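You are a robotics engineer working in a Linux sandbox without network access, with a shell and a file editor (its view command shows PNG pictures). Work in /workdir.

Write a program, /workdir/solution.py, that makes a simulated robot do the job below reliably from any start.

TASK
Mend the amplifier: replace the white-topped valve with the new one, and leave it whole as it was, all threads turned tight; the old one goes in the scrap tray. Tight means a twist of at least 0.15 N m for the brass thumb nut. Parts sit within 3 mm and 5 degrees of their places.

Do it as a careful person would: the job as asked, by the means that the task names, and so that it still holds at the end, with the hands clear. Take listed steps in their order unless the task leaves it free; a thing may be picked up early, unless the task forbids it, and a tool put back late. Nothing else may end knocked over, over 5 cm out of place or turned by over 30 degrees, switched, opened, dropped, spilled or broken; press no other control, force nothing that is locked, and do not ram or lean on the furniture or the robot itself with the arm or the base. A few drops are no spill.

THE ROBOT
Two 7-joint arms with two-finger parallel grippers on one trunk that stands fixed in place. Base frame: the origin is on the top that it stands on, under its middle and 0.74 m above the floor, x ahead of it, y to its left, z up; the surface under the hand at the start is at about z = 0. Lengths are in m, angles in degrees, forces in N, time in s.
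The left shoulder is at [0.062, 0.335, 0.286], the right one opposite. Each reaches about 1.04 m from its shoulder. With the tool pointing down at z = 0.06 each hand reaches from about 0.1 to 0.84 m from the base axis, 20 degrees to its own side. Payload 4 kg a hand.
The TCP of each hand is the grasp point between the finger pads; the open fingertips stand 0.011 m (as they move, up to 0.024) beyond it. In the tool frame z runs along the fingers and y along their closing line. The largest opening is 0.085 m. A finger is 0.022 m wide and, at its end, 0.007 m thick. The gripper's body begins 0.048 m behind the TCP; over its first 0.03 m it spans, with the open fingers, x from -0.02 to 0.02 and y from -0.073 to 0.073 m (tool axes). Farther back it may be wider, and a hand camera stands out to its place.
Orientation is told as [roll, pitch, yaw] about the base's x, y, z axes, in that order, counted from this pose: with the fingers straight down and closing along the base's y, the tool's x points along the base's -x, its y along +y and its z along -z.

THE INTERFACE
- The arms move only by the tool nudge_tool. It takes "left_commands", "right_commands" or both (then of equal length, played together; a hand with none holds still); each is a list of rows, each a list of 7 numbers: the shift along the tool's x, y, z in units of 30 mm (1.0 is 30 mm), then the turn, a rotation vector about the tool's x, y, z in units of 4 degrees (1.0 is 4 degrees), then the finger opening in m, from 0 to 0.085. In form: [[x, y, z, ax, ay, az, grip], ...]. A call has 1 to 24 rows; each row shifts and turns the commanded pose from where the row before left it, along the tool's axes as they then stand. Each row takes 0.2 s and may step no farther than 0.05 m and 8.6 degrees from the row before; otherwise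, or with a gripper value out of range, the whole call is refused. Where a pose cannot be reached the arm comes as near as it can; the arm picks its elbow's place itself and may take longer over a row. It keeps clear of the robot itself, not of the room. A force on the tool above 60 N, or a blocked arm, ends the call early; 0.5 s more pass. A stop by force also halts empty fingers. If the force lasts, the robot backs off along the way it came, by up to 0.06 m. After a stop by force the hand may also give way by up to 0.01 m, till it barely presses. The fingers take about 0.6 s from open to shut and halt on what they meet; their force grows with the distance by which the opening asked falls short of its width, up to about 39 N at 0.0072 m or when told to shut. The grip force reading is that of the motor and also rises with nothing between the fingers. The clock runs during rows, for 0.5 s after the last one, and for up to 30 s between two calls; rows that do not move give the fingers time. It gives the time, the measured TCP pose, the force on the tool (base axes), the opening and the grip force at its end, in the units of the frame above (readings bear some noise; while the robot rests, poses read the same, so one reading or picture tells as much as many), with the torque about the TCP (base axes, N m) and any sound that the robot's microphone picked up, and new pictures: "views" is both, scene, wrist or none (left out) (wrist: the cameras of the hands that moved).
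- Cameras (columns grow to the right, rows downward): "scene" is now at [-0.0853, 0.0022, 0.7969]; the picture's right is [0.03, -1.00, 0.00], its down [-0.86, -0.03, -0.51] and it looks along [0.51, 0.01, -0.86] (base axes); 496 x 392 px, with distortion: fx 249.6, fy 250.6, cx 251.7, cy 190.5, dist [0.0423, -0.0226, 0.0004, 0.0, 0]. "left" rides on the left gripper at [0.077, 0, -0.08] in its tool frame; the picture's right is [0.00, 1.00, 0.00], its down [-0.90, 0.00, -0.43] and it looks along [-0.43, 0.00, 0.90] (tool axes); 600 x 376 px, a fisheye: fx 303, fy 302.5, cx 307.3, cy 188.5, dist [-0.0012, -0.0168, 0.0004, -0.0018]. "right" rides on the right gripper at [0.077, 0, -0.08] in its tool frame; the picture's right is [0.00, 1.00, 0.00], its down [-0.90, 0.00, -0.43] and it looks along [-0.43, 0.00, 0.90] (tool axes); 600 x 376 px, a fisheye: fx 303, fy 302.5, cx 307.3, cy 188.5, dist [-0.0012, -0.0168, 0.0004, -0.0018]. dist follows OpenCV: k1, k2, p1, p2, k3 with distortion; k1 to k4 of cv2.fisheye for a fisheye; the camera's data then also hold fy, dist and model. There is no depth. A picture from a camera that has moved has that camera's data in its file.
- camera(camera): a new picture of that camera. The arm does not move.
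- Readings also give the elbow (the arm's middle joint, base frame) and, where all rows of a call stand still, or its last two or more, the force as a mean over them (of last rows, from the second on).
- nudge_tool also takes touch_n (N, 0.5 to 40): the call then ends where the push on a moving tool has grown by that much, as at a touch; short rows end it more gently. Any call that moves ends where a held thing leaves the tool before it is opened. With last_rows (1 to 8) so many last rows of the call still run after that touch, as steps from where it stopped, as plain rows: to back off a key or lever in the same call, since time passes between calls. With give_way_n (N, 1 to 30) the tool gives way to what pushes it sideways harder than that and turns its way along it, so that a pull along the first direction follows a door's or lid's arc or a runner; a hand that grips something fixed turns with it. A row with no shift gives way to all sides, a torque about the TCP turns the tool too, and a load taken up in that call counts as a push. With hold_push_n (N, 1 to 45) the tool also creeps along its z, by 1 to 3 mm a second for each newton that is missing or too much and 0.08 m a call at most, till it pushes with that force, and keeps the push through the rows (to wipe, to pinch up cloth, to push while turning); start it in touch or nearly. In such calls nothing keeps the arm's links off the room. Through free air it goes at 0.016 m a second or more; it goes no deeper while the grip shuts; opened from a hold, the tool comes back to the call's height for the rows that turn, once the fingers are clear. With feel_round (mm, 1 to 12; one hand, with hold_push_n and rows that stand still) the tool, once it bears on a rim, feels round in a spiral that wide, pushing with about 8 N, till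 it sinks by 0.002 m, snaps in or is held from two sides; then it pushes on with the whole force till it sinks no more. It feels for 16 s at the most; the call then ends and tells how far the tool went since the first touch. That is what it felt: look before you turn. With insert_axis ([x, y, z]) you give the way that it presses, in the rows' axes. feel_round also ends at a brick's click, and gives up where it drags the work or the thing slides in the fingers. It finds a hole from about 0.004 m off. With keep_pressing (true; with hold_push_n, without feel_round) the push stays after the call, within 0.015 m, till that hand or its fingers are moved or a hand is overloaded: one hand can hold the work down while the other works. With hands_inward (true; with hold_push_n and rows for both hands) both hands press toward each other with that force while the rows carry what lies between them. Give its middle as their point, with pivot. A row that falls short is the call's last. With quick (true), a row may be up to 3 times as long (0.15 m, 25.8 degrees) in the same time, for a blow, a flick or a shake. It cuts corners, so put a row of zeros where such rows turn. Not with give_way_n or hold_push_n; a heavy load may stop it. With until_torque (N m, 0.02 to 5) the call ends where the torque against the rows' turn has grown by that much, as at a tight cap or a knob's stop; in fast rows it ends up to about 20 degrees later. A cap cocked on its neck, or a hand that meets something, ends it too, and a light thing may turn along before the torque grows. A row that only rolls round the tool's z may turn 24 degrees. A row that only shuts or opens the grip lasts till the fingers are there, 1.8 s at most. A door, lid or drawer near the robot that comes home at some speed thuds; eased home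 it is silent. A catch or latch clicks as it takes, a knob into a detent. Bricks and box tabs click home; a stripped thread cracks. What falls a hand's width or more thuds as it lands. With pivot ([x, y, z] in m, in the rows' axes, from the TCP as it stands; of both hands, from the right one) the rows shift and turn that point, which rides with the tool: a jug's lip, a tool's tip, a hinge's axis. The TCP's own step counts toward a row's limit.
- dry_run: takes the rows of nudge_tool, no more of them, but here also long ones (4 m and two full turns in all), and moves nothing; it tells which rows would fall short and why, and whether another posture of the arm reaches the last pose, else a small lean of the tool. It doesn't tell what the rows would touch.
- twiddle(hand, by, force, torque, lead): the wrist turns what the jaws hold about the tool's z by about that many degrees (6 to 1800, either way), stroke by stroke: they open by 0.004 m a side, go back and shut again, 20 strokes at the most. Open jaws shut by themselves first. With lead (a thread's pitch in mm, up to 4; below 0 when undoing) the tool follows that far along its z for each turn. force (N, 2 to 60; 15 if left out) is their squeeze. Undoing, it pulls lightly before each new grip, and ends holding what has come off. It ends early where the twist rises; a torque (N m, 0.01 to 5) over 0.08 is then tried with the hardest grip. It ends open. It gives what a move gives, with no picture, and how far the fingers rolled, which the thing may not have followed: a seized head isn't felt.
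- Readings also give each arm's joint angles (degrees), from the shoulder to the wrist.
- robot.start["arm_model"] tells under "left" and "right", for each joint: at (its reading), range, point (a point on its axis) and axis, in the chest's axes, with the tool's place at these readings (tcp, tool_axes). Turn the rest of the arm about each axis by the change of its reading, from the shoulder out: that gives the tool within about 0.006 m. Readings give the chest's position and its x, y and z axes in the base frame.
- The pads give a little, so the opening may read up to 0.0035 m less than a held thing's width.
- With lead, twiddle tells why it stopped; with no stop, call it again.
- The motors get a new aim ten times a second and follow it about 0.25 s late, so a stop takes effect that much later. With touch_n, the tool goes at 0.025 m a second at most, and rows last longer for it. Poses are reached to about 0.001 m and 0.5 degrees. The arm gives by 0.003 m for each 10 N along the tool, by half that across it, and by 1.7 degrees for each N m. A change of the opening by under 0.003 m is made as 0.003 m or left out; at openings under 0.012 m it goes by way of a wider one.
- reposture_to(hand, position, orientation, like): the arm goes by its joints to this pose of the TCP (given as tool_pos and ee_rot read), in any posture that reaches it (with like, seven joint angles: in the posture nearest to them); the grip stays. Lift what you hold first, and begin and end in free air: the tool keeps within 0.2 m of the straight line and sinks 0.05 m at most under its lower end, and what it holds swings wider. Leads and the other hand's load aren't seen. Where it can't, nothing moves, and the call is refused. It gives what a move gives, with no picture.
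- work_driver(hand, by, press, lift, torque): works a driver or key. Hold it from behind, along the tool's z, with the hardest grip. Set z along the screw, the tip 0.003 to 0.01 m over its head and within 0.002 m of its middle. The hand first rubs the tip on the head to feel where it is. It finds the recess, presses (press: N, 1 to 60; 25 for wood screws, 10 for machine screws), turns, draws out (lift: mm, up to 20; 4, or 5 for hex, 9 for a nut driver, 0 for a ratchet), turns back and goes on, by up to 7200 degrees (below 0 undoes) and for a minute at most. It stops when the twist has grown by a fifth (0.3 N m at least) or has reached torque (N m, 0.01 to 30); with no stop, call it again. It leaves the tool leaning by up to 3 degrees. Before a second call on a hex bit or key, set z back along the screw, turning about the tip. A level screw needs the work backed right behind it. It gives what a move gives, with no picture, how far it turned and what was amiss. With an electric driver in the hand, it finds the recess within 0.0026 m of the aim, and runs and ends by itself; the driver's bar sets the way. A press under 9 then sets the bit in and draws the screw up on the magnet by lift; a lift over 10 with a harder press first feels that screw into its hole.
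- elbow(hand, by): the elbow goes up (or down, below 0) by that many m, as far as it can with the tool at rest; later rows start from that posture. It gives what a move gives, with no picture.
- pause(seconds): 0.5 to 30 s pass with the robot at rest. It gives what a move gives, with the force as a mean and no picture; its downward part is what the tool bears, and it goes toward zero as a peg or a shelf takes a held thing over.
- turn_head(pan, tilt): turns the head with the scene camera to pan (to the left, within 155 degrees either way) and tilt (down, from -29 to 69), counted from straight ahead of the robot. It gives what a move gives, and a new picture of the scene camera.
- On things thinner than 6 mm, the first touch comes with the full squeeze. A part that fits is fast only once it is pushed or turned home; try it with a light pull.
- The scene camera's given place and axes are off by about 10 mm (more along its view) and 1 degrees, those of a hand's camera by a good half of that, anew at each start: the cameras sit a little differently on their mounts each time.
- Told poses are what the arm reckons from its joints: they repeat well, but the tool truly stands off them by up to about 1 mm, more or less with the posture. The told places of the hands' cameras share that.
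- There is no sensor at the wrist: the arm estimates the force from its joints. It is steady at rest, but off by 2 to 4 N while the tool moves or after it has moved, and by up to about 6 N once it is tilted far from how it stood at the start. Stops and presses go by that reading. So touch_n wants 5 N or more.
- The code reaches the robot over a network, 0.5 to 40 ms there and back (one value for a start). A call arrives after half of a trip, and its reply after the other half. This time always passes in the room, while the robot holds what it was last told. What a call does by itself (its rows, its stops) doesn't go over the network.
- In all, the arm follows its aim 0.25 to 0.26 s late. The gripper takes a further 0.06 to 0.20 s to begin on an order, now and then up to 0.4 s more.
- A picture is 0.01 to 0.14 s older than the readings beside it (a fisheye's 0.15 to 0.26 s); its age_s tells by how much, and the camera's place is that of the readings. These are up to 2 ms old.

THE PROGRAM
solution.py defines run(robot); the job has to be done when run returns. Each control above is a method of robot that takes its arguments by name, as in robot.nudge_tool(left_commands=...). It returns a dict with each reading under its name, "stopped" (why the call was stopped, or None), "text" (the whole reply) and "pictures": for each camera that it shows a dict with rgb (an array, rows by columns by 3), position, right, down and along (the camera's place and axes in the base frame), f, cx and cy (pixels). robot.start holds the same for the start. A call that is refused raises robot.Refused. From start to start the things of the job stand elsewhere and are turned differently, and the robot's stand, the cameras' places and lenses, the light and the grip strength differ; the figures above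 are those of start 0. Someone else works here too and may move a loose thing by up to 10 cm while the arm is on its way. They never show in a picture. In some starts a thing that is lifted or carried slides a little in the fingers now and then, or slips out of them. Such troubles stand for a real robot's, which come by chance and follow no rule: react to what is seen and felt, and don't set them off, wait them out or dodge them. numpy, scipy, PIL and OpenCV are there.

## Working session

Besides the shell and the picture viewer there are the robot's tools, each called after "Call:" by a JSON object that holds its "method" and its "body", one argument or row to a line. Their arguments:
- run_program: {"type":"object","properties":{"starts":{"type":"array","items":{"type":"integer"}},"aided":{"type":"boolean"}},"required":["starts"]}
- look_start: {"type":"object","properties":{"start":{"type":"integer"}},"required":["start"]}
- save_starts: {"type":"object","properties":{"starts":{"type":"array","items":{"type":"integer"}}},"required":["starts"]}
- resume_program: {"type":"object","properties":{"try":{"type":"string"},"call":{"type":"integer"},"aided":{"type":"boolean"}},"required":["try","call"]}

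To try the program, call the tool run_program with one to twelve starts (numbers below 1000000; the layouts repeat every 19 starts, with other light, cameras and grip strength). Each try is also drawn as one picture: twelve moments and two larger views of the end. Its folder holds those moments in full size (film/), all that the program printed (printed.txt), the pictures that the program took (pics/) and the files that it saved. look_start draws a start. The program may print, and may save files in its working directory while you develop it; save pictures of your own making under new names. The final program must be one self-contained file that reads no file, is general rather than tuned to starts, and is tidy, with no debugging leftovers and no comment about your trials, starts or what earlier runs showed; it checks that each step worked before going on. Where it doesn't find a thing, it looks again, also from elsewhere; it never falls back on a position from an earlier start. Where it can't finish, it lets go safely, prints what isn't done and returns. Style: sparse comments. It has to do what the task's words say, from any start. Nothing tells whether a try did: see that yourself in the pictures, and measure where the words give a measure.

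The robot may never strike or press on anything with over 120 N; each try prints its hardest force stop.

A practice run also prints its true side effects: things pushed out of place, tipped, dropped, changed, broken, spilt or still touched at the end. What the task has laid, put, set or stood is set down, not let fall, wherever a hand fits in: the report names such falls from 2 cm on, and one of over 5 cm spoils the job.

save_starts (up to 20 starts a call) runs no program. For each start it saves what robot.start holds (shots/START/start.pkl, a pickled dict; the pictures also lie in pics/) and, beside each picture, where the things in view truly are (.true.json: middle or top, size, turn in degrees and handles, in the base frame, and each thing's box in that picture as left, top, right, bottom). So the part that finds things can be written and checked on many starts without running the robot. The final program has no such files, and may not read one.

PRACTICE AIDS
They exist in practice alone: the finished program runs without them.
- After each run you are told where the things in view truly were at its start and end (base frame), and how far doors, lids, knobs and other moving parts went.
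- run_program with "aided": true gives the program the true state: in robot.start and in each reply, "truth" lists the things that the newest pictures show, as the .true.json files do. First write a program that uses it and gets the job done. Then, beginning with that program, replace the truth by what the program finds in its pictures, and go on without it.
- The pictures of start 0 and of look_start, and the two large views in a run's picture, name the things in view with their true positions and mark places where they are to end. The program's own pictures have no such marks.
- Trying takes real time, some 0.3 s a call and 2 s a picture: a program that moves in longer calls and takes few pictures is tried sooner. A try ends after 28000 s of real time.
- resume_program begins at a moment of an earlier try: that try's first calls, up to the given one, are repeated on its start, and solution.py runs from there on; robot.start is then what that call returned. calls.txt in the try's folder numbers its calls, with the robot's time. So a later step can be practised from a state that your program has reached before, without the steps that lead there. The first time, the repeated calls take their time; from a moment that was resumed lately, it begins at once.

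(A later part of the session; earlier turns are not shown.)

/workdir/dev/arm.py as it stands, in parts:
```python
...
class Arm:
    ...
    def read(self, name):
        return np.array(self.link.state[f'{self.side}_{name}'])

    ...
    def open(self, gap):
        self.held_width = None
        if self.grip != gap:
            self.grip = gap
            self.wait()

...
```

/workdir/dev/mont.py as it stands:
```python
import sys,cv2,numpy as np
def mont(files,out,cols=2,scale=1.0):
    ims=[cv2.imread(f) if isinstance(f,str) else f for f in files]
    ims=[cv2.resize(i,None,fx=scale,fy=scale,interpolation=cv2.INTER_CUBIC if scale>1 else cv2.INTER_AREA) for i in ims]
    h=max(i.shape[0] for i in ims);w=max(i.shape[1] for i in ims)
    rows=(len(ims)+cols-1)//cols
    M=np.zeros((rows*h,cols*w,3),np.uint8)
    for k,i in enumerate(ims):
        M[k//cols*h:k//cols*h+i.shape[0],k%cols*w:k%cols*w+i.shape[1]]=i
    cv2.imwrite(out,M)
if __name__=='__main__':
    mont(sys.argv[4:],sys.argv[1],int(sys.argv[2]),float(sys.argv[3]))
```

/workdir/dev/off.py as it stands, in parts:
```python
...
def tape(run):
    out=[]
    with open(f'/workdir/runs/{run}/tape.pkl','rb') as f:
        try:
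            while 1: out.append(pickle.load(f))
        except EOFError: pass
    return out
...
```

View /workdir/v/a.png

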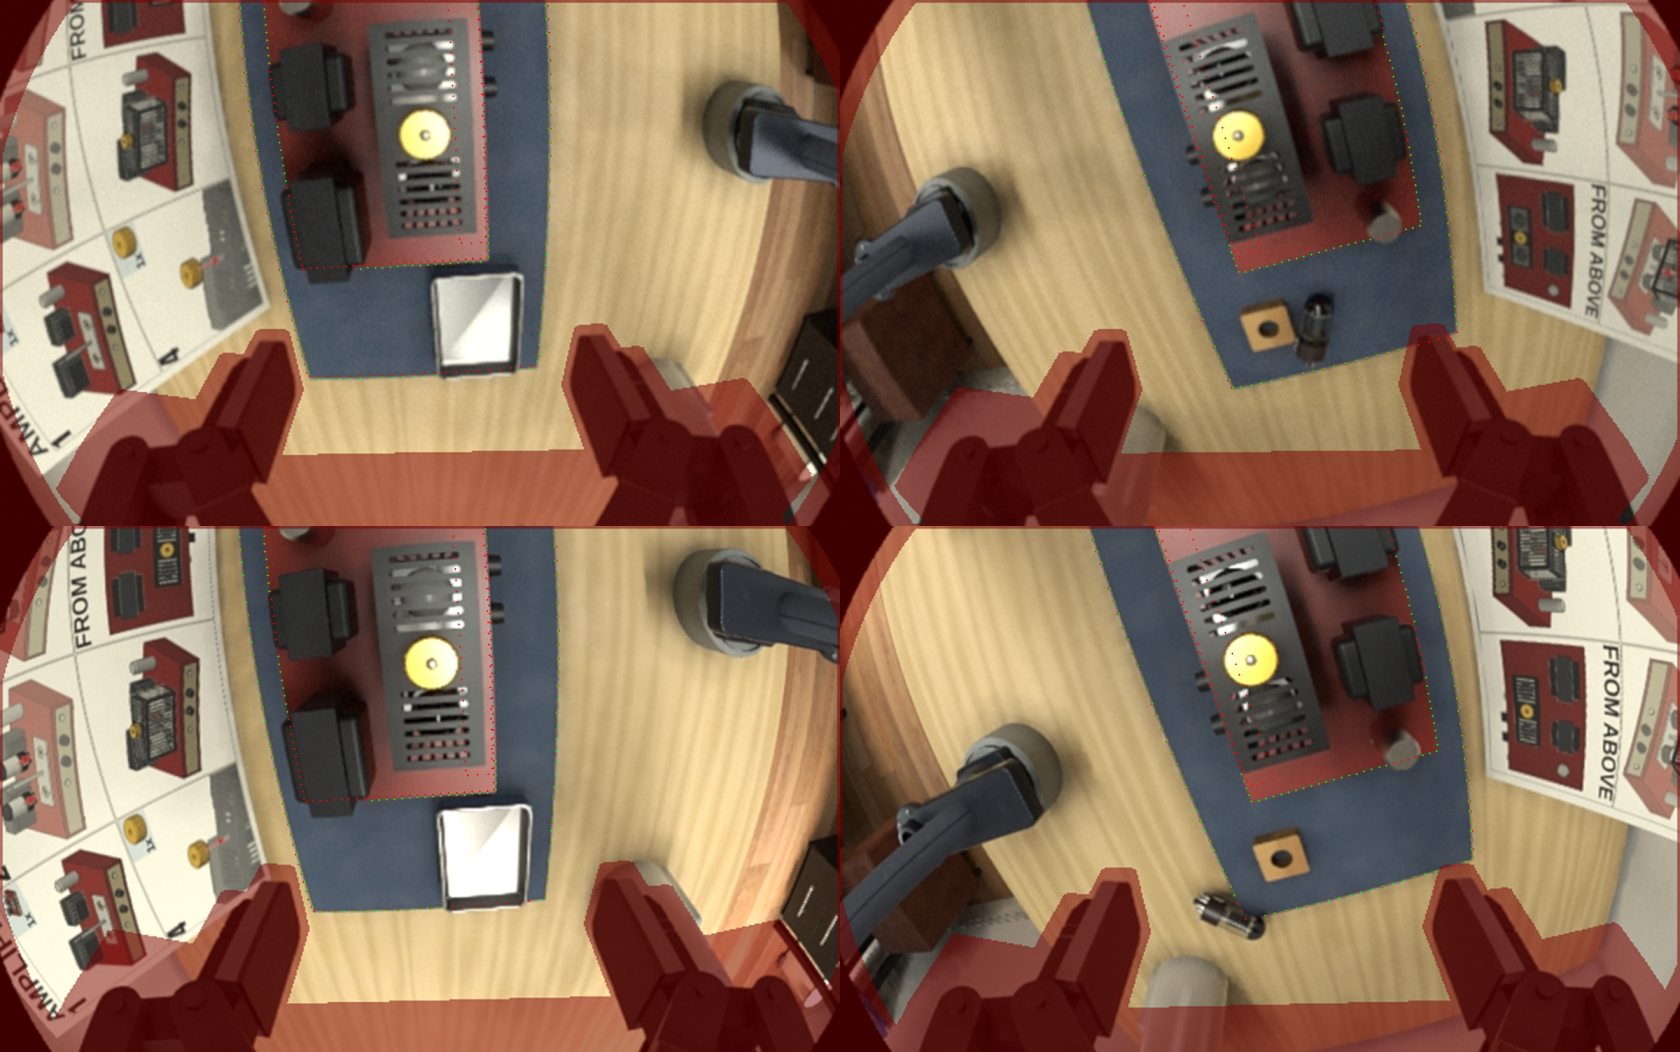

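```bash
cd /workdir; grep -rh "heard" runs/0{09,10,11,13,14}*/printed.txt runs/0*/log.txt 2>/dev/null | head -3 | cut -c1-400; grep -rh "twiddle\|rolled" runs/0{03,04,05,06,07,08,09,10,11,13,14}*/printed.txt runs/0{03,04,05,06,07,08,09,10,11,13,14}*/*.txt 2>/dev/null | head -8 | cut -c1-400; python - <<'E'
exec(open('/workdir/dev/off.py').read())
t=tape('018_start3'); print([k for k in t[104][2]]); print(t[104][2]['text'][-400:])
E
```

```text
fingers rolled: -720.0
{'stopped': None, 'clock': 79.6, 'right_tool_pos': [0.3209, -0.0092, 0.1738], 'right_ee_rot': [-0.2, -0.3, 0.2], 'right_ft_force': [-0.2, 0.2, -0.6], 'right_mean force': [-0.18, 0.21, -0.59], 'right_wrist_torque': [-0.26, 0.03, 0.1], 'right_finger_gap': 0.0381, 'right_gripper_force': 0.0, 'right_joint angles': [17.1, 31.9, -50.1, 103.2, 28.9, 58.5, 101.5], 'right_elbow': [0.2711, -0.2729, 0.6461],
fingers rolled: -720.0
{'stopped': None, 'clock': 149.4, 'right_tool_pos': [0.3209, -0.0091, 0.1768], 'right_ee_rot': [-0.2, -0.8, -0.2], 'right_ft_force': [0.4, -0.2, 0.6], 'right_mean force': [0.38, -0.25, 0.59], 'right_wrist_torque': [0.11, -0.13, 0.06], 'right_finger_gap': 0.0381, 'right_gripper_force': 0.1, 'right_joint angles': [15.7, 32.6, -53.1, 103.2, 30.9, 59.6, 99.1], 'right_elbow': [0.276, -0.2771, 0.6431], 
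fingers rolled: -720.0
{'stopped': None, 'clock': 219.8, 'right_tool_pos': [0.3209, -0.0094, 0.1793], 'right_ee_rot': [0.5, -1.0, 0.2], 'right_ft_force': [-0.3, 0.0, -1.0], 'right_mean force': [-0.31, -0.05, -1.01], 'right_wrist_torque': [0.08, -0.18, 0.17], 'right_finger_gap': 0.0381, 'right_gripper_force': 0.0, 'right_joint angles': [14.7, 32.1, -53.8, 103.7, 30.9, 59.0, 99.6], 'right_elbow': [0.2741, -0.282, 0.645], 
fingers rolled: -270.0
{'stopped': 'it turns too hard, or the strokes slip, at about 0.49 N m', 'clock': 271.9, 'right_tool_pos': [0.3208, -0.009, 0.1813], 'right_ee_rot': [1.0, -0.4, -45.8], 'right_ft_force': [-0.4, -1.5, -1.1], 'right_mean force': [-0.45, -1.6, -1.04], 'right_wrist_torque': [0.01, -0.12, 0.27], 'right_finger_gap': 0.0376, 'right_gripper_force': 0.0, 'right_joint angles': [19.0, 29.1, -46.2, 103.6, 25.
['stopped', 'text', 'clock', 'left_tool_pos', 'left_ee_rot', 'left_ft_force', 'left_wrist_torque', 'left_finger_gap', 'left_gripper_force', 'left_joint angles', 'left_elbow', 'right_tool_pos', 'right_ee_rot', 'right_ft_force', 'right_wrist_torque', 'right_finger_gap', 'right_gripper_force', 'right_joint angles', 'right_elbow', "left joints allow a turn about the tool's z of", 'chest position', 'chest axes', 'head pan, tilt', 'stopped in row 5 (left hand)', 'truth', 'pictures']
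_joint angles: [21.3, -27.8, -0.3, 47.7, 1.1, 105.3, -128.9]
right_elbow: [-0.1211, -0.4061, 0.6581]
left joints allow a turn about the tool's z of: [220.0, -210.0]
chest position: [0.0001, -0.0, 0.2858]
chest axes: [[1.0, 0.0, 0.0], [0.0, 1.0, 0.0], [0.0, 0.0, 1.0]]
head pan, tilt: [-24.0, 67.2]
stopped in row 5 (left hand): the held thing left the tool; the commanded pose is now the measured one
```

```bash
cd /workdir && wc -l dev/*.py && cat dev/see.py
```

```text
  251 dev/arm.py
   95 dev/base.py
   15 dev/data.py
   19 dev/e1.py
   21 dev/e10.py
   48 dev/e11.py
    8 dev/e12.py
   16 dev/e2.py
   35 dev/e3.py
   22 dev/e4.py
   28 dev/e5.py
   17 dev/e6.py
   30 dev/e7.py
   20 dev/e8.py
   11 dev/e9.py
  515 dev/job.py
   55 dev/kin.py
   12 dev/ls_truth.py
   12 dev/mont.py
   49 dev/off.py
  475 dev/see.py
   19 dev/t1.py
   40 dev/t2.py
   22 dev/t3.py
   21 dev/t4.py
    7 dev/t5.py
   34 dev/t6.py
   18 dev/t7.py
   12 dev/view.py
   61 dev/wrap.py
   12 dev/x1.py
 2000 total
import copy
import itertools
from functools import partial

import cv2
import numpy as np
from scipy.spatial.transform import Rotation as Rot

X, Y, UP = np.eye(3)


# ---------------------------------------------------------------- geometry

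def unit(v):
    return v / np.linalg.norm(v, axis=-1, keepdims=True)


def rot(axis, deg):
    return Rot.from_rotvec(np.asarray(axis, float) * np.radians(deg)).as_matrix()


def wrap(deg, period=360.0):
    return (deg + period / 2) % period - period / 2


def heading(v):
    return np.degrees(np.arctan2(v[1], v[0]))


def axes(z, x):
    """The rotation with the given z axis whose x axis is nearest to x."""
    z = unit(np.asarray(z, float))
    y = unit(np.cross(z, x))
    return np.column_stack([np.cross(y, z), y, z])


def box(xs, ys, zs):
    return np.array([[x, y, z] for x in xs for y in ys for z in zs])


def lathe(*rings):
    a = np.linspace(0, 2 * np.pi, 36, endpoint=False)
    return np.vstack([np.column_stack([r * np.cos(a), r * np.sin(a), np.full_like(a, h)]) for h, r in rings])


def lattice(corners, step):
    low, high = corners.min(0), corners.max(0)
    return box(*(np.linspace(a, b, int(np.ceil((b - a) / step)) + 1) for a, b in zip(low, high)))


def finger_boxes(gap):
    half = gap / 2
    tip = 0.011 + 0.013 * np.sqrt(min(1.0, max(0.085 - gap, 0.0) / 0.053))
    spans = ((0.011, 0.008, tip, tip - 0.012), (0.011, 0.015, tip - 0.012, tip - 0.04),
             (0.02, min(0.04, 0.073 - half), tip - 0.04, -0.06))
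    return [box((-w, w), (s * half, s * (half + t)), (a, b)) for s in (-1, 1) for w, t, a, b in spans]


PALM = box((-0.02, 0.02), (-0.06, 0.06), (-0.048, -0.078))


# ---------------------------------------------------------------- colours

def ramp(x, zero, one):
    return np.clip((x - zero) / (one - zero), 0, 1)


def light(c):
    return c.mean(-1)


def ratio(c, a, b):
    return np.log((c[..., a] + 8) / (c[..., b] + 8))


def is_board(c):
    return ramp(ratio(c, 2, 0), 0.0, 0.12) * ramp(light(c), 190, 160)


def is_wood(c):
    return ramp(ratio(c, 1, 2), 0.14, 0.22) * ramp(light(c), 45, 65)


def is_red(c):
    return ramp(ratio(c, 0, 1), 0.22, 0.35) * ramp(ratio(c, 1, 2), 0.3, 0.2)


def is_brass(c):
    return ramp(ratio(c, 1, 2), 0.38, 0.52) * ramp(c[..., 0], 25, 45)


def is_foreign(c):
    return (1 - is_board(c)) * (1 - is_wood(c))


def is_dark(c):
    return is_foreign(c) * ramp(light(c), 110, 80)


# ---------------------------------------------------------------- pictures

def sample(image, uv):
    flat = np.ascontiguousarray(uv.reshape(-1, 2), np.float32)
    n = len(flat)
    out = cv2.remap(image, np.resize(flat, (n // 1000 + 1, 1000, 2)), None, cv2.INTER_LINEAR)
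    return out.reshape(-1, *image.shape[2:])[:n].reshape(*uv.shape[:-1], *image.shape[2:])


class Camera:
    """What is learnt of a camera: its offset from the told pose, and its colour balance."""

    def __init__(self):
        self.mount, self.gain = np.zeros(6), np.ones(3, np.float32)


class View:
    def __init__(self, picture, camera):
        self.camera, self.raw = camera, picture['rgb'].astype(np.float32)
        self.told_R = np.column_stack([picture[k] for k in ('right', 'down', 'along')])
        self.told_t = np.array(picture['position'])
        self.f = np.array([picture['f'], picture.get('fy', picture['f'])])
        self.c = np.array([picture['cx'], picture['cy']])
        self.dist, self.fisheye = np.array(picture['dist']), picture.get('model') == 'fisheye'
        rows, columns = np.indices(self.raw.shape[:2])
        lens = np.hypot(columns - self.c[0], rows - self.c[1]) < self.f[0] * (1.05 if self.fisheye else 2.0)
        self.open = cv2.erode(lens.astype(np.uint8), np.ones((5, 5)), borderValue=0)

    @property
    def t(self):
        return self.told_t + self.told_R @ self.camera.mount[:3]

    @property
    def R(self):
        return self.told_R @ Rot.from_rotvec(self.camera.mount[3:]).as_matrix()

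    def project(self, points):
        q = (points - self.t) @ self.R
        r = np.maximum(np.hypot(q[..., 0], q[..., 1]), 1e-9)
        angle, k = np.arctan2(r, q[..., 2]), self.dist
        if self.fisheye:
            a = np.minimum(angle, 1.4) ** 2
            bent = angle * (1 + a * (k[0] + a * (k[1] + a * (k[2] + a * k[3]))))
        else:
            slope = np.tan(np.minimum(angle, 1.2))
            a = np.minimum(slope, 1.3) ** 2
            bent = slope * (1 + a * (k[0] + a * (k[1] + a * k[4])))
        return q[..., :2] * (bent / r)[..., None] * self.f + self.c

    def colour(self, uv):
        return sample(self.raw, uv) * self.camera.gain

    def shows(self, uv):
        return sample(self.open, uv) > 0

    def hide(self, points):
        hull = cv2.convexHull(np.round(self.project(points)).astype(np.int32))
        cv2.fillConvexPoly(self.open, hull, 0)
        cv2.polylines(self.open, [hull], True, 0, 5)

    def seen_from(self, p, R, camera):
        """The same picture told in the frame (p, R), with another camera's unknowns."""
        view = copy.copy(self)
        view.told_t, view.told_R, view.camera = (self.t - p) @ R, R.T @ self.R, camera
        return view

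    def without(self, things):
        view = copy.copy(self)
        view.open = self.open.copy()
        for thing in things:
            for part in thing.bulk:
                view.hide(thing.at(lattice(part, 0.04)))
        return view

    def hide_hand(self, p, R, gap):
        for part in finger_boxes(gap) + [PALM]:
            self.hide(p + lattice(part, 0.015) @ R.T)

    def plan(self, centre, radius, cell):
        """The picture laid out on the level plane round centre, x down the rows and y along them."""
        s = np.arange(-radius, radius + cell / 2, cell)
        grid = centre + np.stack(np.meshgrid(s, s, [0.0], indexing='ij'), -1)[:, :, 0]
        uv = self.project(grid)
        return grid, self.colour(uv), self.shows(uv)


def locate(view, likeness, centre, radius, core, size, cell=0.002, step=10):
    """The best place and yaw for an oblong that is like this over its core and unlike it beyond its size."""
    reach = np.hypot(*size) / 2 + 0.012
    grid, colours, shown = view.plan(centre, radius + reach, cell)
    like = (likeness(colours) * shown).astype(np.float32)
    near = np.linalg.norm(grid - centre, axis=-1) <= radius
    s = np.arange(-int(reach / cell), int(reach / cell) + 1) * cell
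    best = -1.0, centre, 0.0
    for yaw in np.arange(-90, 90, step):
        uv = np.abs(np.stack(np.meshgrid(s, s, indexing='ij'), -1) @ rot(UP, yaw)[:2, :2])
        inner = np.all(uv <= np.array(core) / 2, -1)
        ring = np.all(uv <= np.array(size) / 2 + 0.012, -1) & np.any(uv > np.array(size) / 2, -1)
        score = near * cv2.filter2D(like, -1, inner / inner.sum() - ring / ring.sum())
        at = np.unravel_index(np.argmax(score), score.shape)
        if score[at] > best[0]:
            best = score[at], grid[at], yaw
    return best


# ---------------------------------------------------------------- outline fitting

def plain_tone(c):
    return c @ np.array([[1 / 3, 1, 0.5], [1 / 3, 0, -1], [1 / 3, -1, 0.5]], np.float32)


def shadeless_tone(c):
    return np.stack([light(c), 80 * ratio(c, 0, 2)], -1)


class Solid:
    """A convex shape, with the tests for the colours just inside and just outside its outline."""

    def __init__(self, vertices, inner, outer, spacing, contrast=15, tone=plain_tone):
        self.vertices, self.spacing = vertices, spacing
        self.inner, self.outer, self.contrast, self.tone = inner, outer, contrast, tone

    def outline(self, eye):
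        q = self.vertices - eye
        flat = q @ axes(q.mean(0), [0.6, 0.7, 0.01])
        flat = flat[:, :2] / np.maximum(flat[:, 2:], 1e-3)
        ring = self.vertices[cv2.convexHull(1000 * flat.astype(np.float32), returnPoints=False)[:, 0]]
        steps = np.roll(ring, -1, 0) - ring
        ends = np.cumsum(np.linalg.norm(steps, axis=1))
        s = np.arange(self.spacing / 2, ends[-1], self.spacing)
        i = np.searchsorted(ends, s)
        along = unit(steps[i])
        return ring[i] + steps[i] - along * (ends[i] - s)[:, None], along


class Thing:
    """A pose, with solids to see it by, boxes to keep clear of, and the ways in which a fit may move it."""

    def __init__(self, solids, p, R, free=(0, 1, 5), bulk=()):
        self.solids, self.p, self.R, self.free, self.bulk = solids, np.array(p, float), R, list(free), bulk

    def at(self, local):
        return self.p + np.asarray(local) @ self.R.T

    def carried(self, p, R):
        return Thing(self.solids, p + R @ self.p, R @ self.R, self.free, self.bulk)

    def relative(self, p, R):
        return self.carried(-p @ R, R.T)

    def distance(self, points):
        local = (points - self.p) @ self.R
        out = np.array([np.maximum(b.min(0) - local, local - b.max(0)) for b in self.bulk])
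        return (np.linalg.norm(np.maximum(out, 0), axis=-1) + np.minimum(out.max(-1), 0)).min(0)

    @property
    def middle(self):
        return self.at(self.bulk[0].mean(0))

    @property
    def yaw(self):
        return heading(self.R[:, 0])


SCALE = np.array([0.001] * 3 + [0.01] * 3)
MOUNT_SPREAD = np.array([0.006] * 3 + [0.006] * 3)


def edges(view, thing, solid, reach):
    """Outline points of the solid, with the picture's edges within reach of them and the normals there."""
    local, along = solid.outline((view.t - thing.p) @ thing.R)
    uv = view.project(thing.at(local))
    tangent = unit(view.project(thing.at(local + 1e-4 * along)) - uv)
    normal = tangent[:, ::-1] * [1, -1]
    s = np.arange(-reach - 3, reach + 3.1, 0.5)
    strip = uv[:, None] + normal[:, None] * s[:, None]
    c = sum(view.colour(strip + k * tangent[:, None]) for k in (-1, 0, 1)) / 3
    tone = solid.tone(c)
    step = np.linalg.norm(tone[:, 3:-7] + tone[:, 4:-6] - tone[:, 6:-4] - tone[:, 7:-3], axis=-1) / 2
    a, b, d = step[:, :-2], step[:, 1:-1], step[:, 2:]
    fitting = (solid.inner(c[:, 1:-11]) > 0.5) & (solid.outer(c[:, 11:-1]) > 0.5) & view.shows(strip[:, 6:-6])
    strength = b * fitting * (b >= a) * (b >= d)
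    best = np.arange(len(uv)), np.argmax(strength, 1)
    shift = s[6 + best[1]] + 0.25 * (d - a)[best] / np.maximum((2 * b - a - d)[best], 1e-3)
    ok = strength[best] > solid.contrast
    return local[ok], (uv + normal * shift[:, None])[ok], normal[ok]


def fit(views, things, reaches=(8, 4, 2.5, 2.5), camera=None):
    """Moves the things, and the camera if given, onto the edges; returns how many edge points bear out each solid."""
    def misses(step):
        rest = step
        for t, (p, R) in zip(things, poses):
            d = np.zeros(6)
            d[t.free], rest = rest[:len(t.free)] * SCALE[t.free], rest[len(t.free):]
            t.p, t.R = p + d[:3], Rot.from_rotvec(d[3:]).as_matrix() @ R
        if camera:
            camera.mount = mount + rest * SCALE
        gaps = [np.sum((v.project(t.at(local)) - found) * normal, 1) for v, t, _, local, found, normal in marks]
        return np.concatenate(gaps + ([camera.mount / MOUNT_SPREAD] if camera else []))

    count = sum(len(t.free) for t in things) + 6 * bool(camera)
    for reach in reaches:
        marks = [(v, t, s, *edges(v, t, s, reach)) for v in views for t in things for s in t.solids]
        poses, mount = [(t.p, t.R) for t in things], camera and camera.mount
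        n = sum(len(mark[3]) for mark in marks)
        miss, step = misses(np.zeros(count)), np.zeros(count)
        slopes = np.column_stack([(misses(0.01 * e) - miss) / 0.01 for e in np.eye(count)])
        weight = np.full(len(miss), 0.2)
        for width in np.geomspace(reach, reach / 5, 8):
            weight[:n] = 1 / (1 + ((miss + slopes @ step)[:n] / width) ** 2)
            weighed = slopes.T * weight
            step = -np.linalg.solve(weighed @ slopes + 0.05 * np.eye(count), weighed @ miss)
        near = iter(np.abs(misses(step)) < 1)
    support = {s: 0 for t in things for s in t.solids}
    for _, _, solid, local, _, _ in marks:
        support[solid] += sum(int(next(near)) for _ in local)
    return support


# ---------------------------------------------------------------- the things of the job

def is_ground(c):
    return 1 - is_foreign(c)


def is_lit(c):
    return ramp(light(c), 60, 80)


BOARD_TOP, CHASSIS_TOP, CAGE_TOP, STUD_TOP, TRAY_FLOOR, TRAY_RIM = 0.009, 0.065, 0.145, 0.159, 0.013, 0.033
NUT_WIDTH, NUT_HEIGHT, NUT_PITCH, NUT_TURNS = 0.0252, 0.013, 0.0008, 6.0
CAGE_WIDTH, CAGE_HEIGHT = 0.05, 0.08
BASE_WIDTH, GLASS_WIDTH, VALVE_LENGTH, VALVE_SEAT, SOCKET_SPACING = 0.032, 0.0287, 0.083, 0.055, 0.068
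VALVE_MIDDLE = 0.04

BOARD = Solid(box((-0.13, 0.13), (-0.28, 0.28), (0, BOARD_TOP)), is_board, is_wood, 0.012)
CHASSIS = Solid(box((-0.0408, 0.1092), (-0.115, 0.115), (0.02, CHASSIS_TOP)), is_red, is_board, 0.006)
PANEL = Solid(box((-0.0408, -0.02), (-0.105, 0.105), (0.056,)), is_red, is_wood, 0.008)
NUT = Solid(lathe((0, 0.0126), (NUT_HEIGHT, 0.0126)), is_brass, lambda c: 1 - is_brass(c), 0.002, 20)
CAGE = Solid(box((-0.025, 0.025), (-0.059, 0.059), (0, CAGE_HEIGHT)), is_dark, is_ground, 0.003, 10)
TRAY = Solid(box((-0.0425, 0.0425), (-0.06, 0.06), (TRAY_RIM,)), is_foreign, is_ground, 0.004, 25)
DOME = [(0.0687 + 0.0143 * np.sin(a), 0.0143 * np.cos(a)) for a in np.linspace(0, 1.5, 6)]
BASE = Solid(lathe((0.014, 0.016), (0.034, 0.016)), is_dark, is_ground, 0.0015, 7, shadeless_tone)
PINS = Solid(lathe((0.003, 0.0098), (0.014, 0.0098)), is_foreign, is_ground, 0.002, 7, shadeless_tone)
GLASS = Solid(lathe((0.034, 0.0143), *DOME), lambda c: 1 - is_board(c), is_ground, 0.002, 7, shadeless_tone)
RAISED_BASE = Solid(BASE.vertices, lambda c: 1 - is_lit(c), is_lit, 0.001, 20)
SPIGOT = Solid(lathe((0, 0.003), (0.002, 0.004), (0.014, 0.004)), lambda c: 1 - is_lit(c), is_lit, 0.001, 20)


def new_board(p, yaw):
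    return Thing([BOARD], np.r_[p[:2], 0], rot(UP, yaw), bulk=[BOARD.vertices])


def new_amplifier(p, yaw):
    """Its origin is under the stud and its x axis points away from the knobs."""
    return Thing([CHASSIS, PANEL], np.r_[p[:2], 0], rot(UP, yaw),
                 bulk=[box((-0.053, 0.11), (-0.115, 0.115), (0, CHASSIS_TOP)),
                       box((-0.025, 0.025), (-0.059, 0.059), (0, STUD_TOP)),
                       box((0.035, 0.108), (-0.11, 0.11), (0, 0.135))])


def new_nut(p):
    return Thing([NUT], p, np.eye(3), (0, 1), [NUT.vertices])


def new_cage(p, yaw):
    return Thing([CAGE], p, rot(UP, yaw), bulk=[CAGE.vertices])


def new_tray(p, yaw):
    return Thing([TRAY], np.r_[p[:2], 0], rot(UP, yaw), bulk=[box((-0.0425, 0.0425), (-0.06, 0.06), (0, TRAY_RIM))])


def new_valve(p, R):
    """Its origin is the spigot's tip, its z axis points to the dome and its x axis to the key, once that is known."""
    return Thing([PINS, BASE, GLASS], p, R, range(6), [box((-0.016, 0.016), (-0.016, 0.016), (0, VALVE_LENGTH))])


def balance(camera, views, board):
    """Sets the camera's gain from the colours on the two sides of the board's edge."""
    marks = [(v, *edges(v, board, BOARD, 2.5)[1:]) for v in views]
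    inner, outer = (np.median(np.vstack([v.colour(uv + k * n) for v, uv, n in marks]), 0) for k in (-6, 6))
    camera.gain = camera.gain * (np.array([115, 114, 103]) / np.sqrt(inner * outer)).astype(np.float32)


def spot_board(view):
    def is_bluish(c):
        return ramp(ratio(c, 2, 0), -0.2, -0.05) * ramp(light(c), 150, 120)

    score, p, yaw = locate(view, is_bluish, np.array([0.35, 0, BOARD_TOP]), 0.45, (0.26, 0.56), (0.26, 0.56), 0.006, 4)
    return new_board(p, yaw) if score > 0.3 else None


def spot_amplifier(view, near, yaw):
    centre = np.r_[near[:2], CHASSIS_TOP]
    score, p, found = locate(view, is_red, centre, 0.16, (0.15, 0.23), (0.154, 0.234), 0.003, 3)
    yaw += wrap(found - yaw, 180)
    return new_amplifier(p - rot(UP, yaw) @ X * 0.034, yaw) if score > 0.15 else None


def spot_nut(view, near):
    score, p, _ = locate(view, is_brass, np.r_[near[:2], 0.018], 0.2, (0.016, 0.016), (0.036, 0.036), step=45)
    return new_nut(np.r_[p[:2], BOARD_TOP]) if score > 0.55 else None


def spot_cage(view, near):
    score, p, yaw = locate(view, is_dark, np.r_[near[:2], 0.05], 0.2, (0.045, 0.11), (0.095, 0.16), 0.003, 6)
    return new_cage(np.r_[p[:2], BOARD_TOP], yaw) if score > 0.55 else None


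def spot_tray(view, near):
    def is_metal(c):
        return is_foreign(c) * is_lit(c)

    score, p, yaw = locate(view, is_metal, np.r_[near[:2], 0.027], 0.25, (0.08, 0.115), (0.09, 0.125), 0.003, 5)
    return new_tray(p, yaw) if score > 0.45 else None


def settle(valve, board):
    """Lays the valve down as it would rest on the board, the bench or the step between them."""
    h = np.r_[0.003, np.linspace(0.014, 0.074, 31)]
    radius = np.where(h < 0.01, 0.0098, np.where(h < 0.0341, 0.016, 0.0143))
    under = valve.at(h[:, None] * UP) * [1, 1, 0] + BOARD_TOP * UP
    lowest = radius + BOARD_TOP * (board.distance(under) < 0.001)
    height, slope = min(((lowest - s * (h - VALVE_MIDDLE)).max(), s) for s in np.linspace(-0.3, 0.3, 61))
    middle = np.r_[valve.at(VALVE_MIDDLE * UP)[:2], height]
    valve.R = axes(unit(valve.R[:, 2] * [1, 1, 0]) + slope * UP, UP)
    valve.p = middle - VALVE_MIDDLE * valve.R[:, 2]


def brownness(views, valve, low, high):
    rings = lathe(*((h, 0.015) for h in np.linspace(low, high, 6)))
    normals = unit(rings * [1, 1, 0]) @ valve.R.T
    seen = [v.colour(v.project(valve.at(rings[normals @ unit(v.t - valve.p) > 0.3]))) for v in views]
    return np.median(ratio(np.vstack(seen), 0, 1))


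def fit_lying_valve(views, middle, axis, board):
    """Fits it either way round; the brown base tells which is right."""
    options = []
    for way in (axis, -axis):
        valve = new_valve(middle - VALVE_MIDDLE * way, axes(way, UP))
        valve.free = [0, 1, 5]
        for reaches in ((12, 8), (5, 3), (2.5,)):
            settle(valve, board)
            support = fit(views, [valve], reaches)
        lead = brownness(views, valve, 0.016, 0.032) - brownness(views, valve, 0.04, 0.07)
        options.append((lead + 0.002 * support[BASE] / len(views), sum(support.values()), valve))
    _, support, valve = max(options, key=lambda option: option[0])
    return valve if support > 25 * len(views) else None


def spot_valve(board, view, near):
    score, p, yaw = locate(view, is_dark, np.r_[near[:2], 0.021], 0.22, (0.064, 0.016), (0.095, 0.04))
    return fit_lying_valve([view], p, rot(UP, yaw) @ X, board) if score > 0.75 else None


def stripe_angle(views, valve):
    """Where the white stripe that marks the key runs, in degrees from the valve's x axis; None if it is not seen."""
    angles = np.arange(0, 360, 2)
    normals = np.array([rot(UP, a) @ X for a in angles])
    points = valve.at(0.016 * normals[:, None] + np.linspace(0.018, 0.031, 8)[:, None] * UP)
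    best = 25, None
    for view in views:
        uv = view.project(points)
        level = np.percentile(light(view.colour(uv)), 30, axis=1)
        level = (np.roll(level, 1) + level + np.roll(level, -1)) / 3
        facing = np.sum(normals @ valve.R.T * unit(view.t - points[:, 0]), 1)
        ridge = level - np.maximum(np.roll(level, 7), np.roll(level, -7))
        ridge *= (facing > 0.2) * (view.shows(uv).mean(1) > 0.7) * np.sqrt(np.abs(facing))
        if ridge.max() > best[0]:
            around = np.arange(-5, 6)
            weight = np.maximum(ridge[(np.argmax(ridge) + around) % len(angles)] - ridge.max() / 2, 0)
            best = ridge.max(), angles[np.argmax(ridge)] + 2 * (weight @ around) / weight.sum()
    return best[1]
```

```bash
cd /workdir && cat dev/arm.py dev/wrap.py dev/off.py
```

```text
# ---------------------------------------------------------------- arms

DOWN = np.diag([-1.0, 1.0, -1.0])
WIDE = 0.085
HAND_LENGTH, UPPER_ARM, FOREARM = 0.3095, 0.4208, 0.3143
READY, PARKED = [50, -3, 0, 108, 0, 75], [20, -28, 0, 48, 0, 105]


class Trouble(Exception):
    pass


def turn_between(A, B):
    return Rot.from_matrix(A.T @ B).as_rotvec(degrees=True)


def angle_between(A, B):
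    return np.linalg.norm(turn_between(A, B))


class Chain:
    def __init__(self, model, origin, chest_axes):
        chest = np.array(chest_axes).T
        self.at, self.limit = np.array(model['at']), np.array(model['range'])
        self.point = np.array(model['point']) @ chest.T + origin
        self.axis = unit(np.array(model['axis']) @ chest.T)
        self.tcp, self.tool = chest @ model['tcp'] + origin, chest @ np.array(model['tool_axes']).T
        self.shoulder = self.point[1]
        self.roll_sign = np.sign(self.axis[6] @ self.tool[:, 2])

    def forward(self, q):
        R, t, points, directions = np.eye(3), np.zeros(3), [], []
        turns = Rot.from_rotvec(self.axis * np.radians(q - self.at)[:, None]).as_matrix()
        for p, a, T in zip(self.point, self.axis, turns):
            points.append(R @ p + t)
            directions.append(R @ a)
            R, t = R @ T, t + R @ (p - T @ p)
        return R @ self.tcp + t, R @ self.tool, np.array(points), np.array(directions)

    def posture(self, p, R):
        """The elbow-up joint angles nearest to the pose, and their ease: below 0 out of reach, 1 well within it."""
        w = p - HAND_LENGTH * R[:, 2] - self.shoulder
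        span = np.linalg.norm(w)
        d = np.clip(span, 0.26, 0.722)
        lean = np.arccos(w[2] / span) - np.arccos((UPPER_ARM**2 + d * d - FOREARM**2) / (2 * UPPER_ARM * d))
        bend = np.pi - np.arccos((UPPER_ARM**2 + FOREARM**2 - d * d) / (2 * UPPER_ARM * FOREARM))
        q = np.array([heading(w) * np.sign(self.axis[0, 2]), np.degrees(lean), 0, np.degrees(bend), 0, 0, 0])
        _, straight, _, a = self.forward(q)
        B = np.column_stack([a[4], a[5], np.cross(a[4], a[5])])
        q[4:] = Rot.from_matrix(B.T @ R @ straight.T @ B).as_euler('XYX', degrees=True) * [1, 1, np.sign(a[4] @ a[6])]
        return q, min(1, (0.722 - span) / 0.04, (span - 0.26) / 0.04, (150 - abs(q[4])) / 30,
                      (q[5] - 8) / 15, (113 - q[5]) / 15, (168 - abs(q[6])) / 35)


class Link:
    def __init__(self, robot):
        self.robot, self.state = robot, dict(robot.start)

    def call(self, name, **arguments):
        try:
            reply = getattr(self.robot, name)(**arguments)
        except self.robot.Refused as refusal:
            raise Trouble(f'{name} was refused: {refusal}') from None
        self.state.update(reply)
        return reply


class Arm:
    def __init__(self, link, side):
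        start = link.state
        self.link, self.side, self.camera = link, side, Camera()
        self.chain = Chain(start['arm_model'][side], np.array(start['chest position']), start['chest axes'])
        self.grip, self.held_width, self.poses_seen = WIDE, None, []
        self.sync()

    def read(self, name):
        return np.array(self.link.state[f'{self.side}_{name}'])

    @property
    def p(self):
        return self.read('tool_pos')

    @property
    def R(self):
        return Rot.from_euler('xyz', self.read('ee_rot'), degrees=True).as_matrix() @ DOWN

    @property
    def q(self):
        return self.read('joint angles')

    @property
    def gap(self):
        return float(self.read('finger_gap'))

    @property
    def parked(self):
        return self.p[2] > 0.6

    def sync(self):
        self.aim_p, self.aim_R = self.p, self.R

    def ease(self, p, R):
        return self.chain.posture(p, R)[1]

    def rolled(self, p, R, wrist):
        """R rolled about the fingers so that the last joint stands at this angle."""
        return R @ rot(UP, (wrist - self.chain.posture(p, R)[0][6]) * self.chain.roll_sign)

    def leaned(self, p, R):
        """R leaned toward or away from the shoulder by as little as brings p within reach."""
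        across = unit(np.cross(p - self.chain.shoulder, UP))
        options = [rot(across, sign * deg) @ R for deg in range(0, 45, 4) for sign in (1, -1)]
        return next((T for T in options if self.ease(p, T) > 0.2), R)

    def upright(self, p, wrist=0.0):
        return self.rolled(p, self.leaned(p, self.rolled(p, DOWN, 0.0)), wrist)

    def follow(self, poses, **options):
        """Runs the tool through the poses; returns why it stopped, or None."""
        for first in range(0, len(poses), 24):
            rows = []
            for p, R in poses[first:first + 24]:
                step = np.r_[self.aim_R.T @ (p - self.aim_p) / 0.03, turn_between(self.aim_R, R) / 4, self.grip]
                rows.append(step.tolist())
                self.aim_p, self.aim_R = p, R
            stopped = self.link.call('nudge_tool', **{f'{self.side}_commands': rows}, **options)['stopped']
            if stopped or 'hold_push_n' in options:
                self.sync()
            if self.held_width and self.gap < self.held_width - 0.008:
                self.held_width = None
                raise Trouble(f'the {self.side} hand lost what it held')
            if stopped:
                return stopped
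        return None

    def line(self, p, R=None, step=0.04, **options):
        turn = turn_between(self.aim_R, self.aim_R if R is None else R)
        n = int(max(np.linalg.norm(p - self.aim_p) / step, np.linalg.norm(turn) / 8.4)) + 1
        shares = np.arange(1, n + 1) / n
        return self.follow([(self.aim_p + s * (p - self.aim_p), self.aim_R @ rot(turn, s)) for s in shares], **options)

    def arrive(self, p, R, within):
        for _ in range(3):
            if np.linalg.norm(self.p - p) < within and angle_between(self.R, R) < 600 * within:
                return
            self.sync()
            if self.line(p, R):
                break
        if np.linalg.norm(self.p - p) > within + 0.002 or angle_between(self.R, R) > 600 * within + 1:
            self.sync()
            raise Trouble(f'the {self.side} hand did not get where it was sent')

    def move(self, p, R=None, step=0.04, within=0.003):
        R = self.aim_R if R is None else R
        stopped = self.line(p, R, step)
        if stopped:
            raise Trouble(stopped)
        self.arrive(p, R, within)

    def path(self, p, R):
        """Poses along the straight line to p, turning the way that the wrist joints allow."""
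        start, goal = self.chain.posture(self.aim_p, self.aim_R)[0], self.chain.posture(p, R)[0]
        start[4:] = self.q[4:] + wrap(start[4:] - self.q[4:])
        turns = [self.chain.forward(q)[1] for q in np.linspace(start, goal, 21)]
        fastest = 20 * max(angle_between(A, B) for A, B in zip(turns, turns[1:]))
        n = int(max(np.linalg.norm(p - self.aim_p) / 0.04, fastest / 7.8)) + 1
        places, postures = np.linspace(self.aim_p, p, n + 1)[1:], np.linspace(start, goal, n + 1)[1:]
        return [(at, self.chain.forward(q)[1]) for at, q in zip(places, postures)]

    def travel(self, p, R, within=0.003):
        stopped = self.follow(self.path(p, R))
        if stopped:
            raise Trouble(stopped)
        self.arrive(p, R, within)

    def swing(self, joints, wrist):
        """Goes by the joints into the posture."""
        q = np.r_[joints, np.clip(wrist, -150, 150)]
        p, R = self.chain.forward(q)[:2]
        angles = Rot.from_matrix(R @ DOWN).as_euler('xyz', degrees=True)
        stopped = self.link.call('reposture_to', hand=self.side, position=p.tolist(), orientation=angles.tolist(),
                                 like=q.tolist())['stopped']
        self.sync()
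        if stopped:
            raise Trouble(stopped)

    def rise(self, z):
        if self.aim_p[2] < z:
            p = np.r_[self.aim_p[:2], z]
            self.move(p, self.leaned(p, self.aim_R), step=0.025, within=0.01)

    def cross(self, p, R, z=0.21, within=0.003):
        """Goes up, over at no less than z, and down to the pose."""
        above = np.r_[p[:2], max(z, p[2])]
        over = above, self.leaned(above, R)
        goal = self.chain.posture(above + 0.04 * UP, self.leaned(above + 0.04 * UP, R))[0]
        if self.parked:
            self.swing(READY, self.q[6] + np.clip(goal[6] - self.q[6], -60, 60))
        self.rise(z)
        if abs(self.q[2]) > 80 or min(self.ease(*pose) for pose in self.path(*over)) < 0:
            self.rise(z + 0.04)
            self.swing(goal[:6], goal[6])
        if p[2] < z:
            self.travel(*over, within=0.02)
        self.travel(p, R, within)

    def park(self):
        if not self.parked:
            self.rise(0.26)
            self.swing(READY, self.q[6])
            self.swing(PARKED, self.q[6])

    def wait(self, rows=1, **options):
        return self.follow([(self.aim_p, self.aim_R)] * rows, **options)

    def spin(self, deg, advance=0.0, **options):
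        n = int(abs(deg) / 11.7) + 1
        p, R = self.aim_p, self.aim_R
        return self.follow([(p + s * advance * R[:, 2], R @ rot(UP, s * deg)) for s in np.arange(1, n + 1) / n], **options)

    def feel(self, p, step=0.002, force=7):
        """Goes toward p till something is touched, and tells whether it was."""
        for attempt in range(5):
            before = self.p
            if not self.line(p, step=step, touch_n=force):
                return False
            if attempt and np.linalg.norm(self.p - before) < 0.0015:
                break
        return True

    def open(self, gap):
        self.held_width = None
        if self.grip != gap:
            self.grip = gap
            self.wait()

    def shut(self, width):
        self.grip = 0.0
        self.wait()
        if abs(self.gap - width) > 0.003:
            raise Trouble(f'the {self.side} hand shut to {self.gap:.4f} m on a thing {width} m wide')
        self.held_width = width

    def look(self):
        view = View(self.link.call('camera', camera=self.side)['pictures'][self.side], self.camera)
        self.poses_seen.append((self.p, self.R, self.gap))
        if self.camera.mount.any():
            view.hide_hand(self.p, self.R, self.gap)
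        return view


# ======== dev wrapper
import pickle as _pk, sys as _sys, os as _os, time as _time, traceback as _tb
np.set_printoptions(precision=4, suppress=True, linewidth=200)
_log = open('log.txt', 'w', buffering=1)
def note(*a): print(*a, file=_log)
_F = lambda v, k=1, d=1: '[' + ','.join(f'{x * k:.{d}f}' for x in v) + ']'
class _Rec:
    def __init__(s, robot, replay=None, upto=0):
        s.robot, s.Refused, s.n, s.seen = robot, robot.Refused, 0, {}
        s.tape = []
        if replay:
            with open(replay, 'rb') as f:
                try:
                    while len(s.tape) <= upto: s.tape.append(_pk.load(f))
                except EOFError: pass
        s.start = s.tape[0] if s.tape else robot.start
        s.out = open('tape.pkl', 'wb'); _pk.dump(s.start, s.out)
        s.truth(s.start)
    def truth(s, r):
        for t in r.get('truth') or []:
            if 'centre' not in t or 'leaflet' in t['name']: continue
            name = t['name']
            if name == 'valve' and 'good' in s.seen and np.linalg.norm(np.subtract(t['centre'], s.seen['good'][0])) < 0.012: name = 'good'
            elif name == 'valve' and 'good' not in s.seen and t['centre'][2] > 0.08: name = 'good'
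            v = (t['centre'], t['yaw'], t['tilt'])
            if s.seen.get(name) != v: note('        T', name, _F(v[0], 1000, 0), v[1], v[2])
            s.seen[name] = v
    def __getattr__(s, name):
        def call(**kw):
            if name != 'dry_run': s.n += 1
            if s.n < len(s.tape) and name != 'dry_run':
                old, _, r = s.tape[s.n]
                if old != name: raise SystemExit(f'replay: call {s.n} is {name}, tape has {old}')
            else:
                r = getattr(s.robot, name)(**kw)
            if name == 'dry_run': return r
            _pk.dump((name, kw, r), s.out); s.out.flush()
            side = kw.get('hand') or kw.get('camera') or ('left' if 'left_commands' in kw else 'right')
            f = _sys._getframe(1); path = []
            while f:
                if f.f_code.co_name not in ('call', 'follow', 'line', 'run', '_run', '<module>', '<lambda>', 'attempt') and f.f_code.co_filename == call.__code__.co_filename: path.append(f.f_code.co_name)
                f = f.f_back
            opts = {k: (_F(v, 1, 0) if k == 'like' else v) for k, v in kw.items() if 'commands' not in k and k not in ('hand', 'camera', 'position', 'orientation')}
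            rows = len(kw.get(side + '_commands', []))
            line = f'{s.n} {r.get("clock", "")} {".".join(path[::-1][-4:])} {side[0].upper()}{rows or ""} {opts or ""}'
            if name != 'camera' and side + '_tool_pos' in r:
                g = lambda k: r[side + '_' + k]
                extra = [x for x in r['text'].split('\n') if not x.startswith(('left_', 'right_', 'chest', 'head', 'clock', 'hardest')) and 'joints allow' not in x]
                line += f' {_F(g("tool_pos"), 1000)} {_F(g("ee_rot"))} F{_F(g("ft_force"))} g{g("finger_gap") * 1000:.1f} q{_F(g("joint angles"), 1, 0)} ' + ' | '.join(extra)
            note(line); s.truth(r)
            return r
        return call
_run = run
def run(robot):
    rec = _Rec(robot, *globals().get('REPLAY', ()))
    try: globals().get('experiment', _run)(rec)
    except Exception:
        note(_tb.format_exc()); print(_tb.format_exc()[-300:])
    note('cpu', _time.process_time())
import sys,pickle,cv2,numpy as np
sys.path.insert(0,'/workdir/dev')
from mont import mont
np.set_printoptions(precision=4,suppress=True,linewidth=200)
note=print
for _f in ('see','arm','job'): exec(compile(open(f'/workdir/dev/{_f}.py').read(),_f+'.py','exec'))
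def tape(run):
    out=[]
    with open(f'/workdir/runs/{run}/tape.pkl','rb') as f:
        try:
            while 1: out.append(pickle.load(f))
        except EOFError: pass
    return out
class End(BaseException): pass
class Fake:
    class Refused(Exception): pass
    def __init__(s,run,upto=10**9):
        s.t=tape(run); s.start=s.t[0]; s.n=0; s.upto=upto
    def __getattr__(s,name):
        def call(**kw):
            s.n+=1
            if s.n>=len(s.t) or s.n>s.upto: raise End
            if s.t[s.n][0]!=name: print('mismatch',s.n,name,s.t[s.n][0]); raise End
            return s.t[s.n][2]
        return call
def state_at(t,n):
    st=dict(t[0])
    for c in t[1:n+1]: st.update(c[2])
    return st
def view_at(t,n,job,hide=True):
    side=t[n][1]['camera']; arm=getattr(job,side); keep=job.link.state
    job.link.state=state_at(t,n)
    v=View(t[n][2]['pictures'][side],arm.camera)
    if hide: v.hide_hand(arm.p,arm.R,arm.gap)
    job.link.state=keep
    return v
def draw(view,things,k=3,crop=None,reach=2.5,mask=True,gamma=0.7):
    im=np.clip(view.raw*view.camera.gain,0,255); im=(255*(im/255)**gamma).astype(np.uint8)[...,::-1].copy()
    if mask: im[view.open==0]=im[view.open==0]//2+np.uint8([0,0,60])
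    im=cv2.resize(im,None,fx=k,fy=k,interpolation=cv2.INTER_CUBIC)
    P=lambda q:tuple(int(x) for x in np.round((q+0.5)*k-0.5))
    for t in things:
        for s in t.solids:
            for q in view.project(t.at(s.outline((view.t-t.p)@t.R)[0])): cv2.circle(im,P(q),1,(0,0,255),-1)
            for q in edges(view,t,s,reach)[1]: cv2.circle(im,P(q),1,(0,255,0),-1)
    if crop is not None:
        c,r=crop; x,y=P(view.project(np.array(c))); r*=k
        im=cv2.copyMakeBorder(im,r,r,r,r,0)[max(y,0):max(y,0)+2*r,max(x,0):max(x,0)+2*r]
    return im
```

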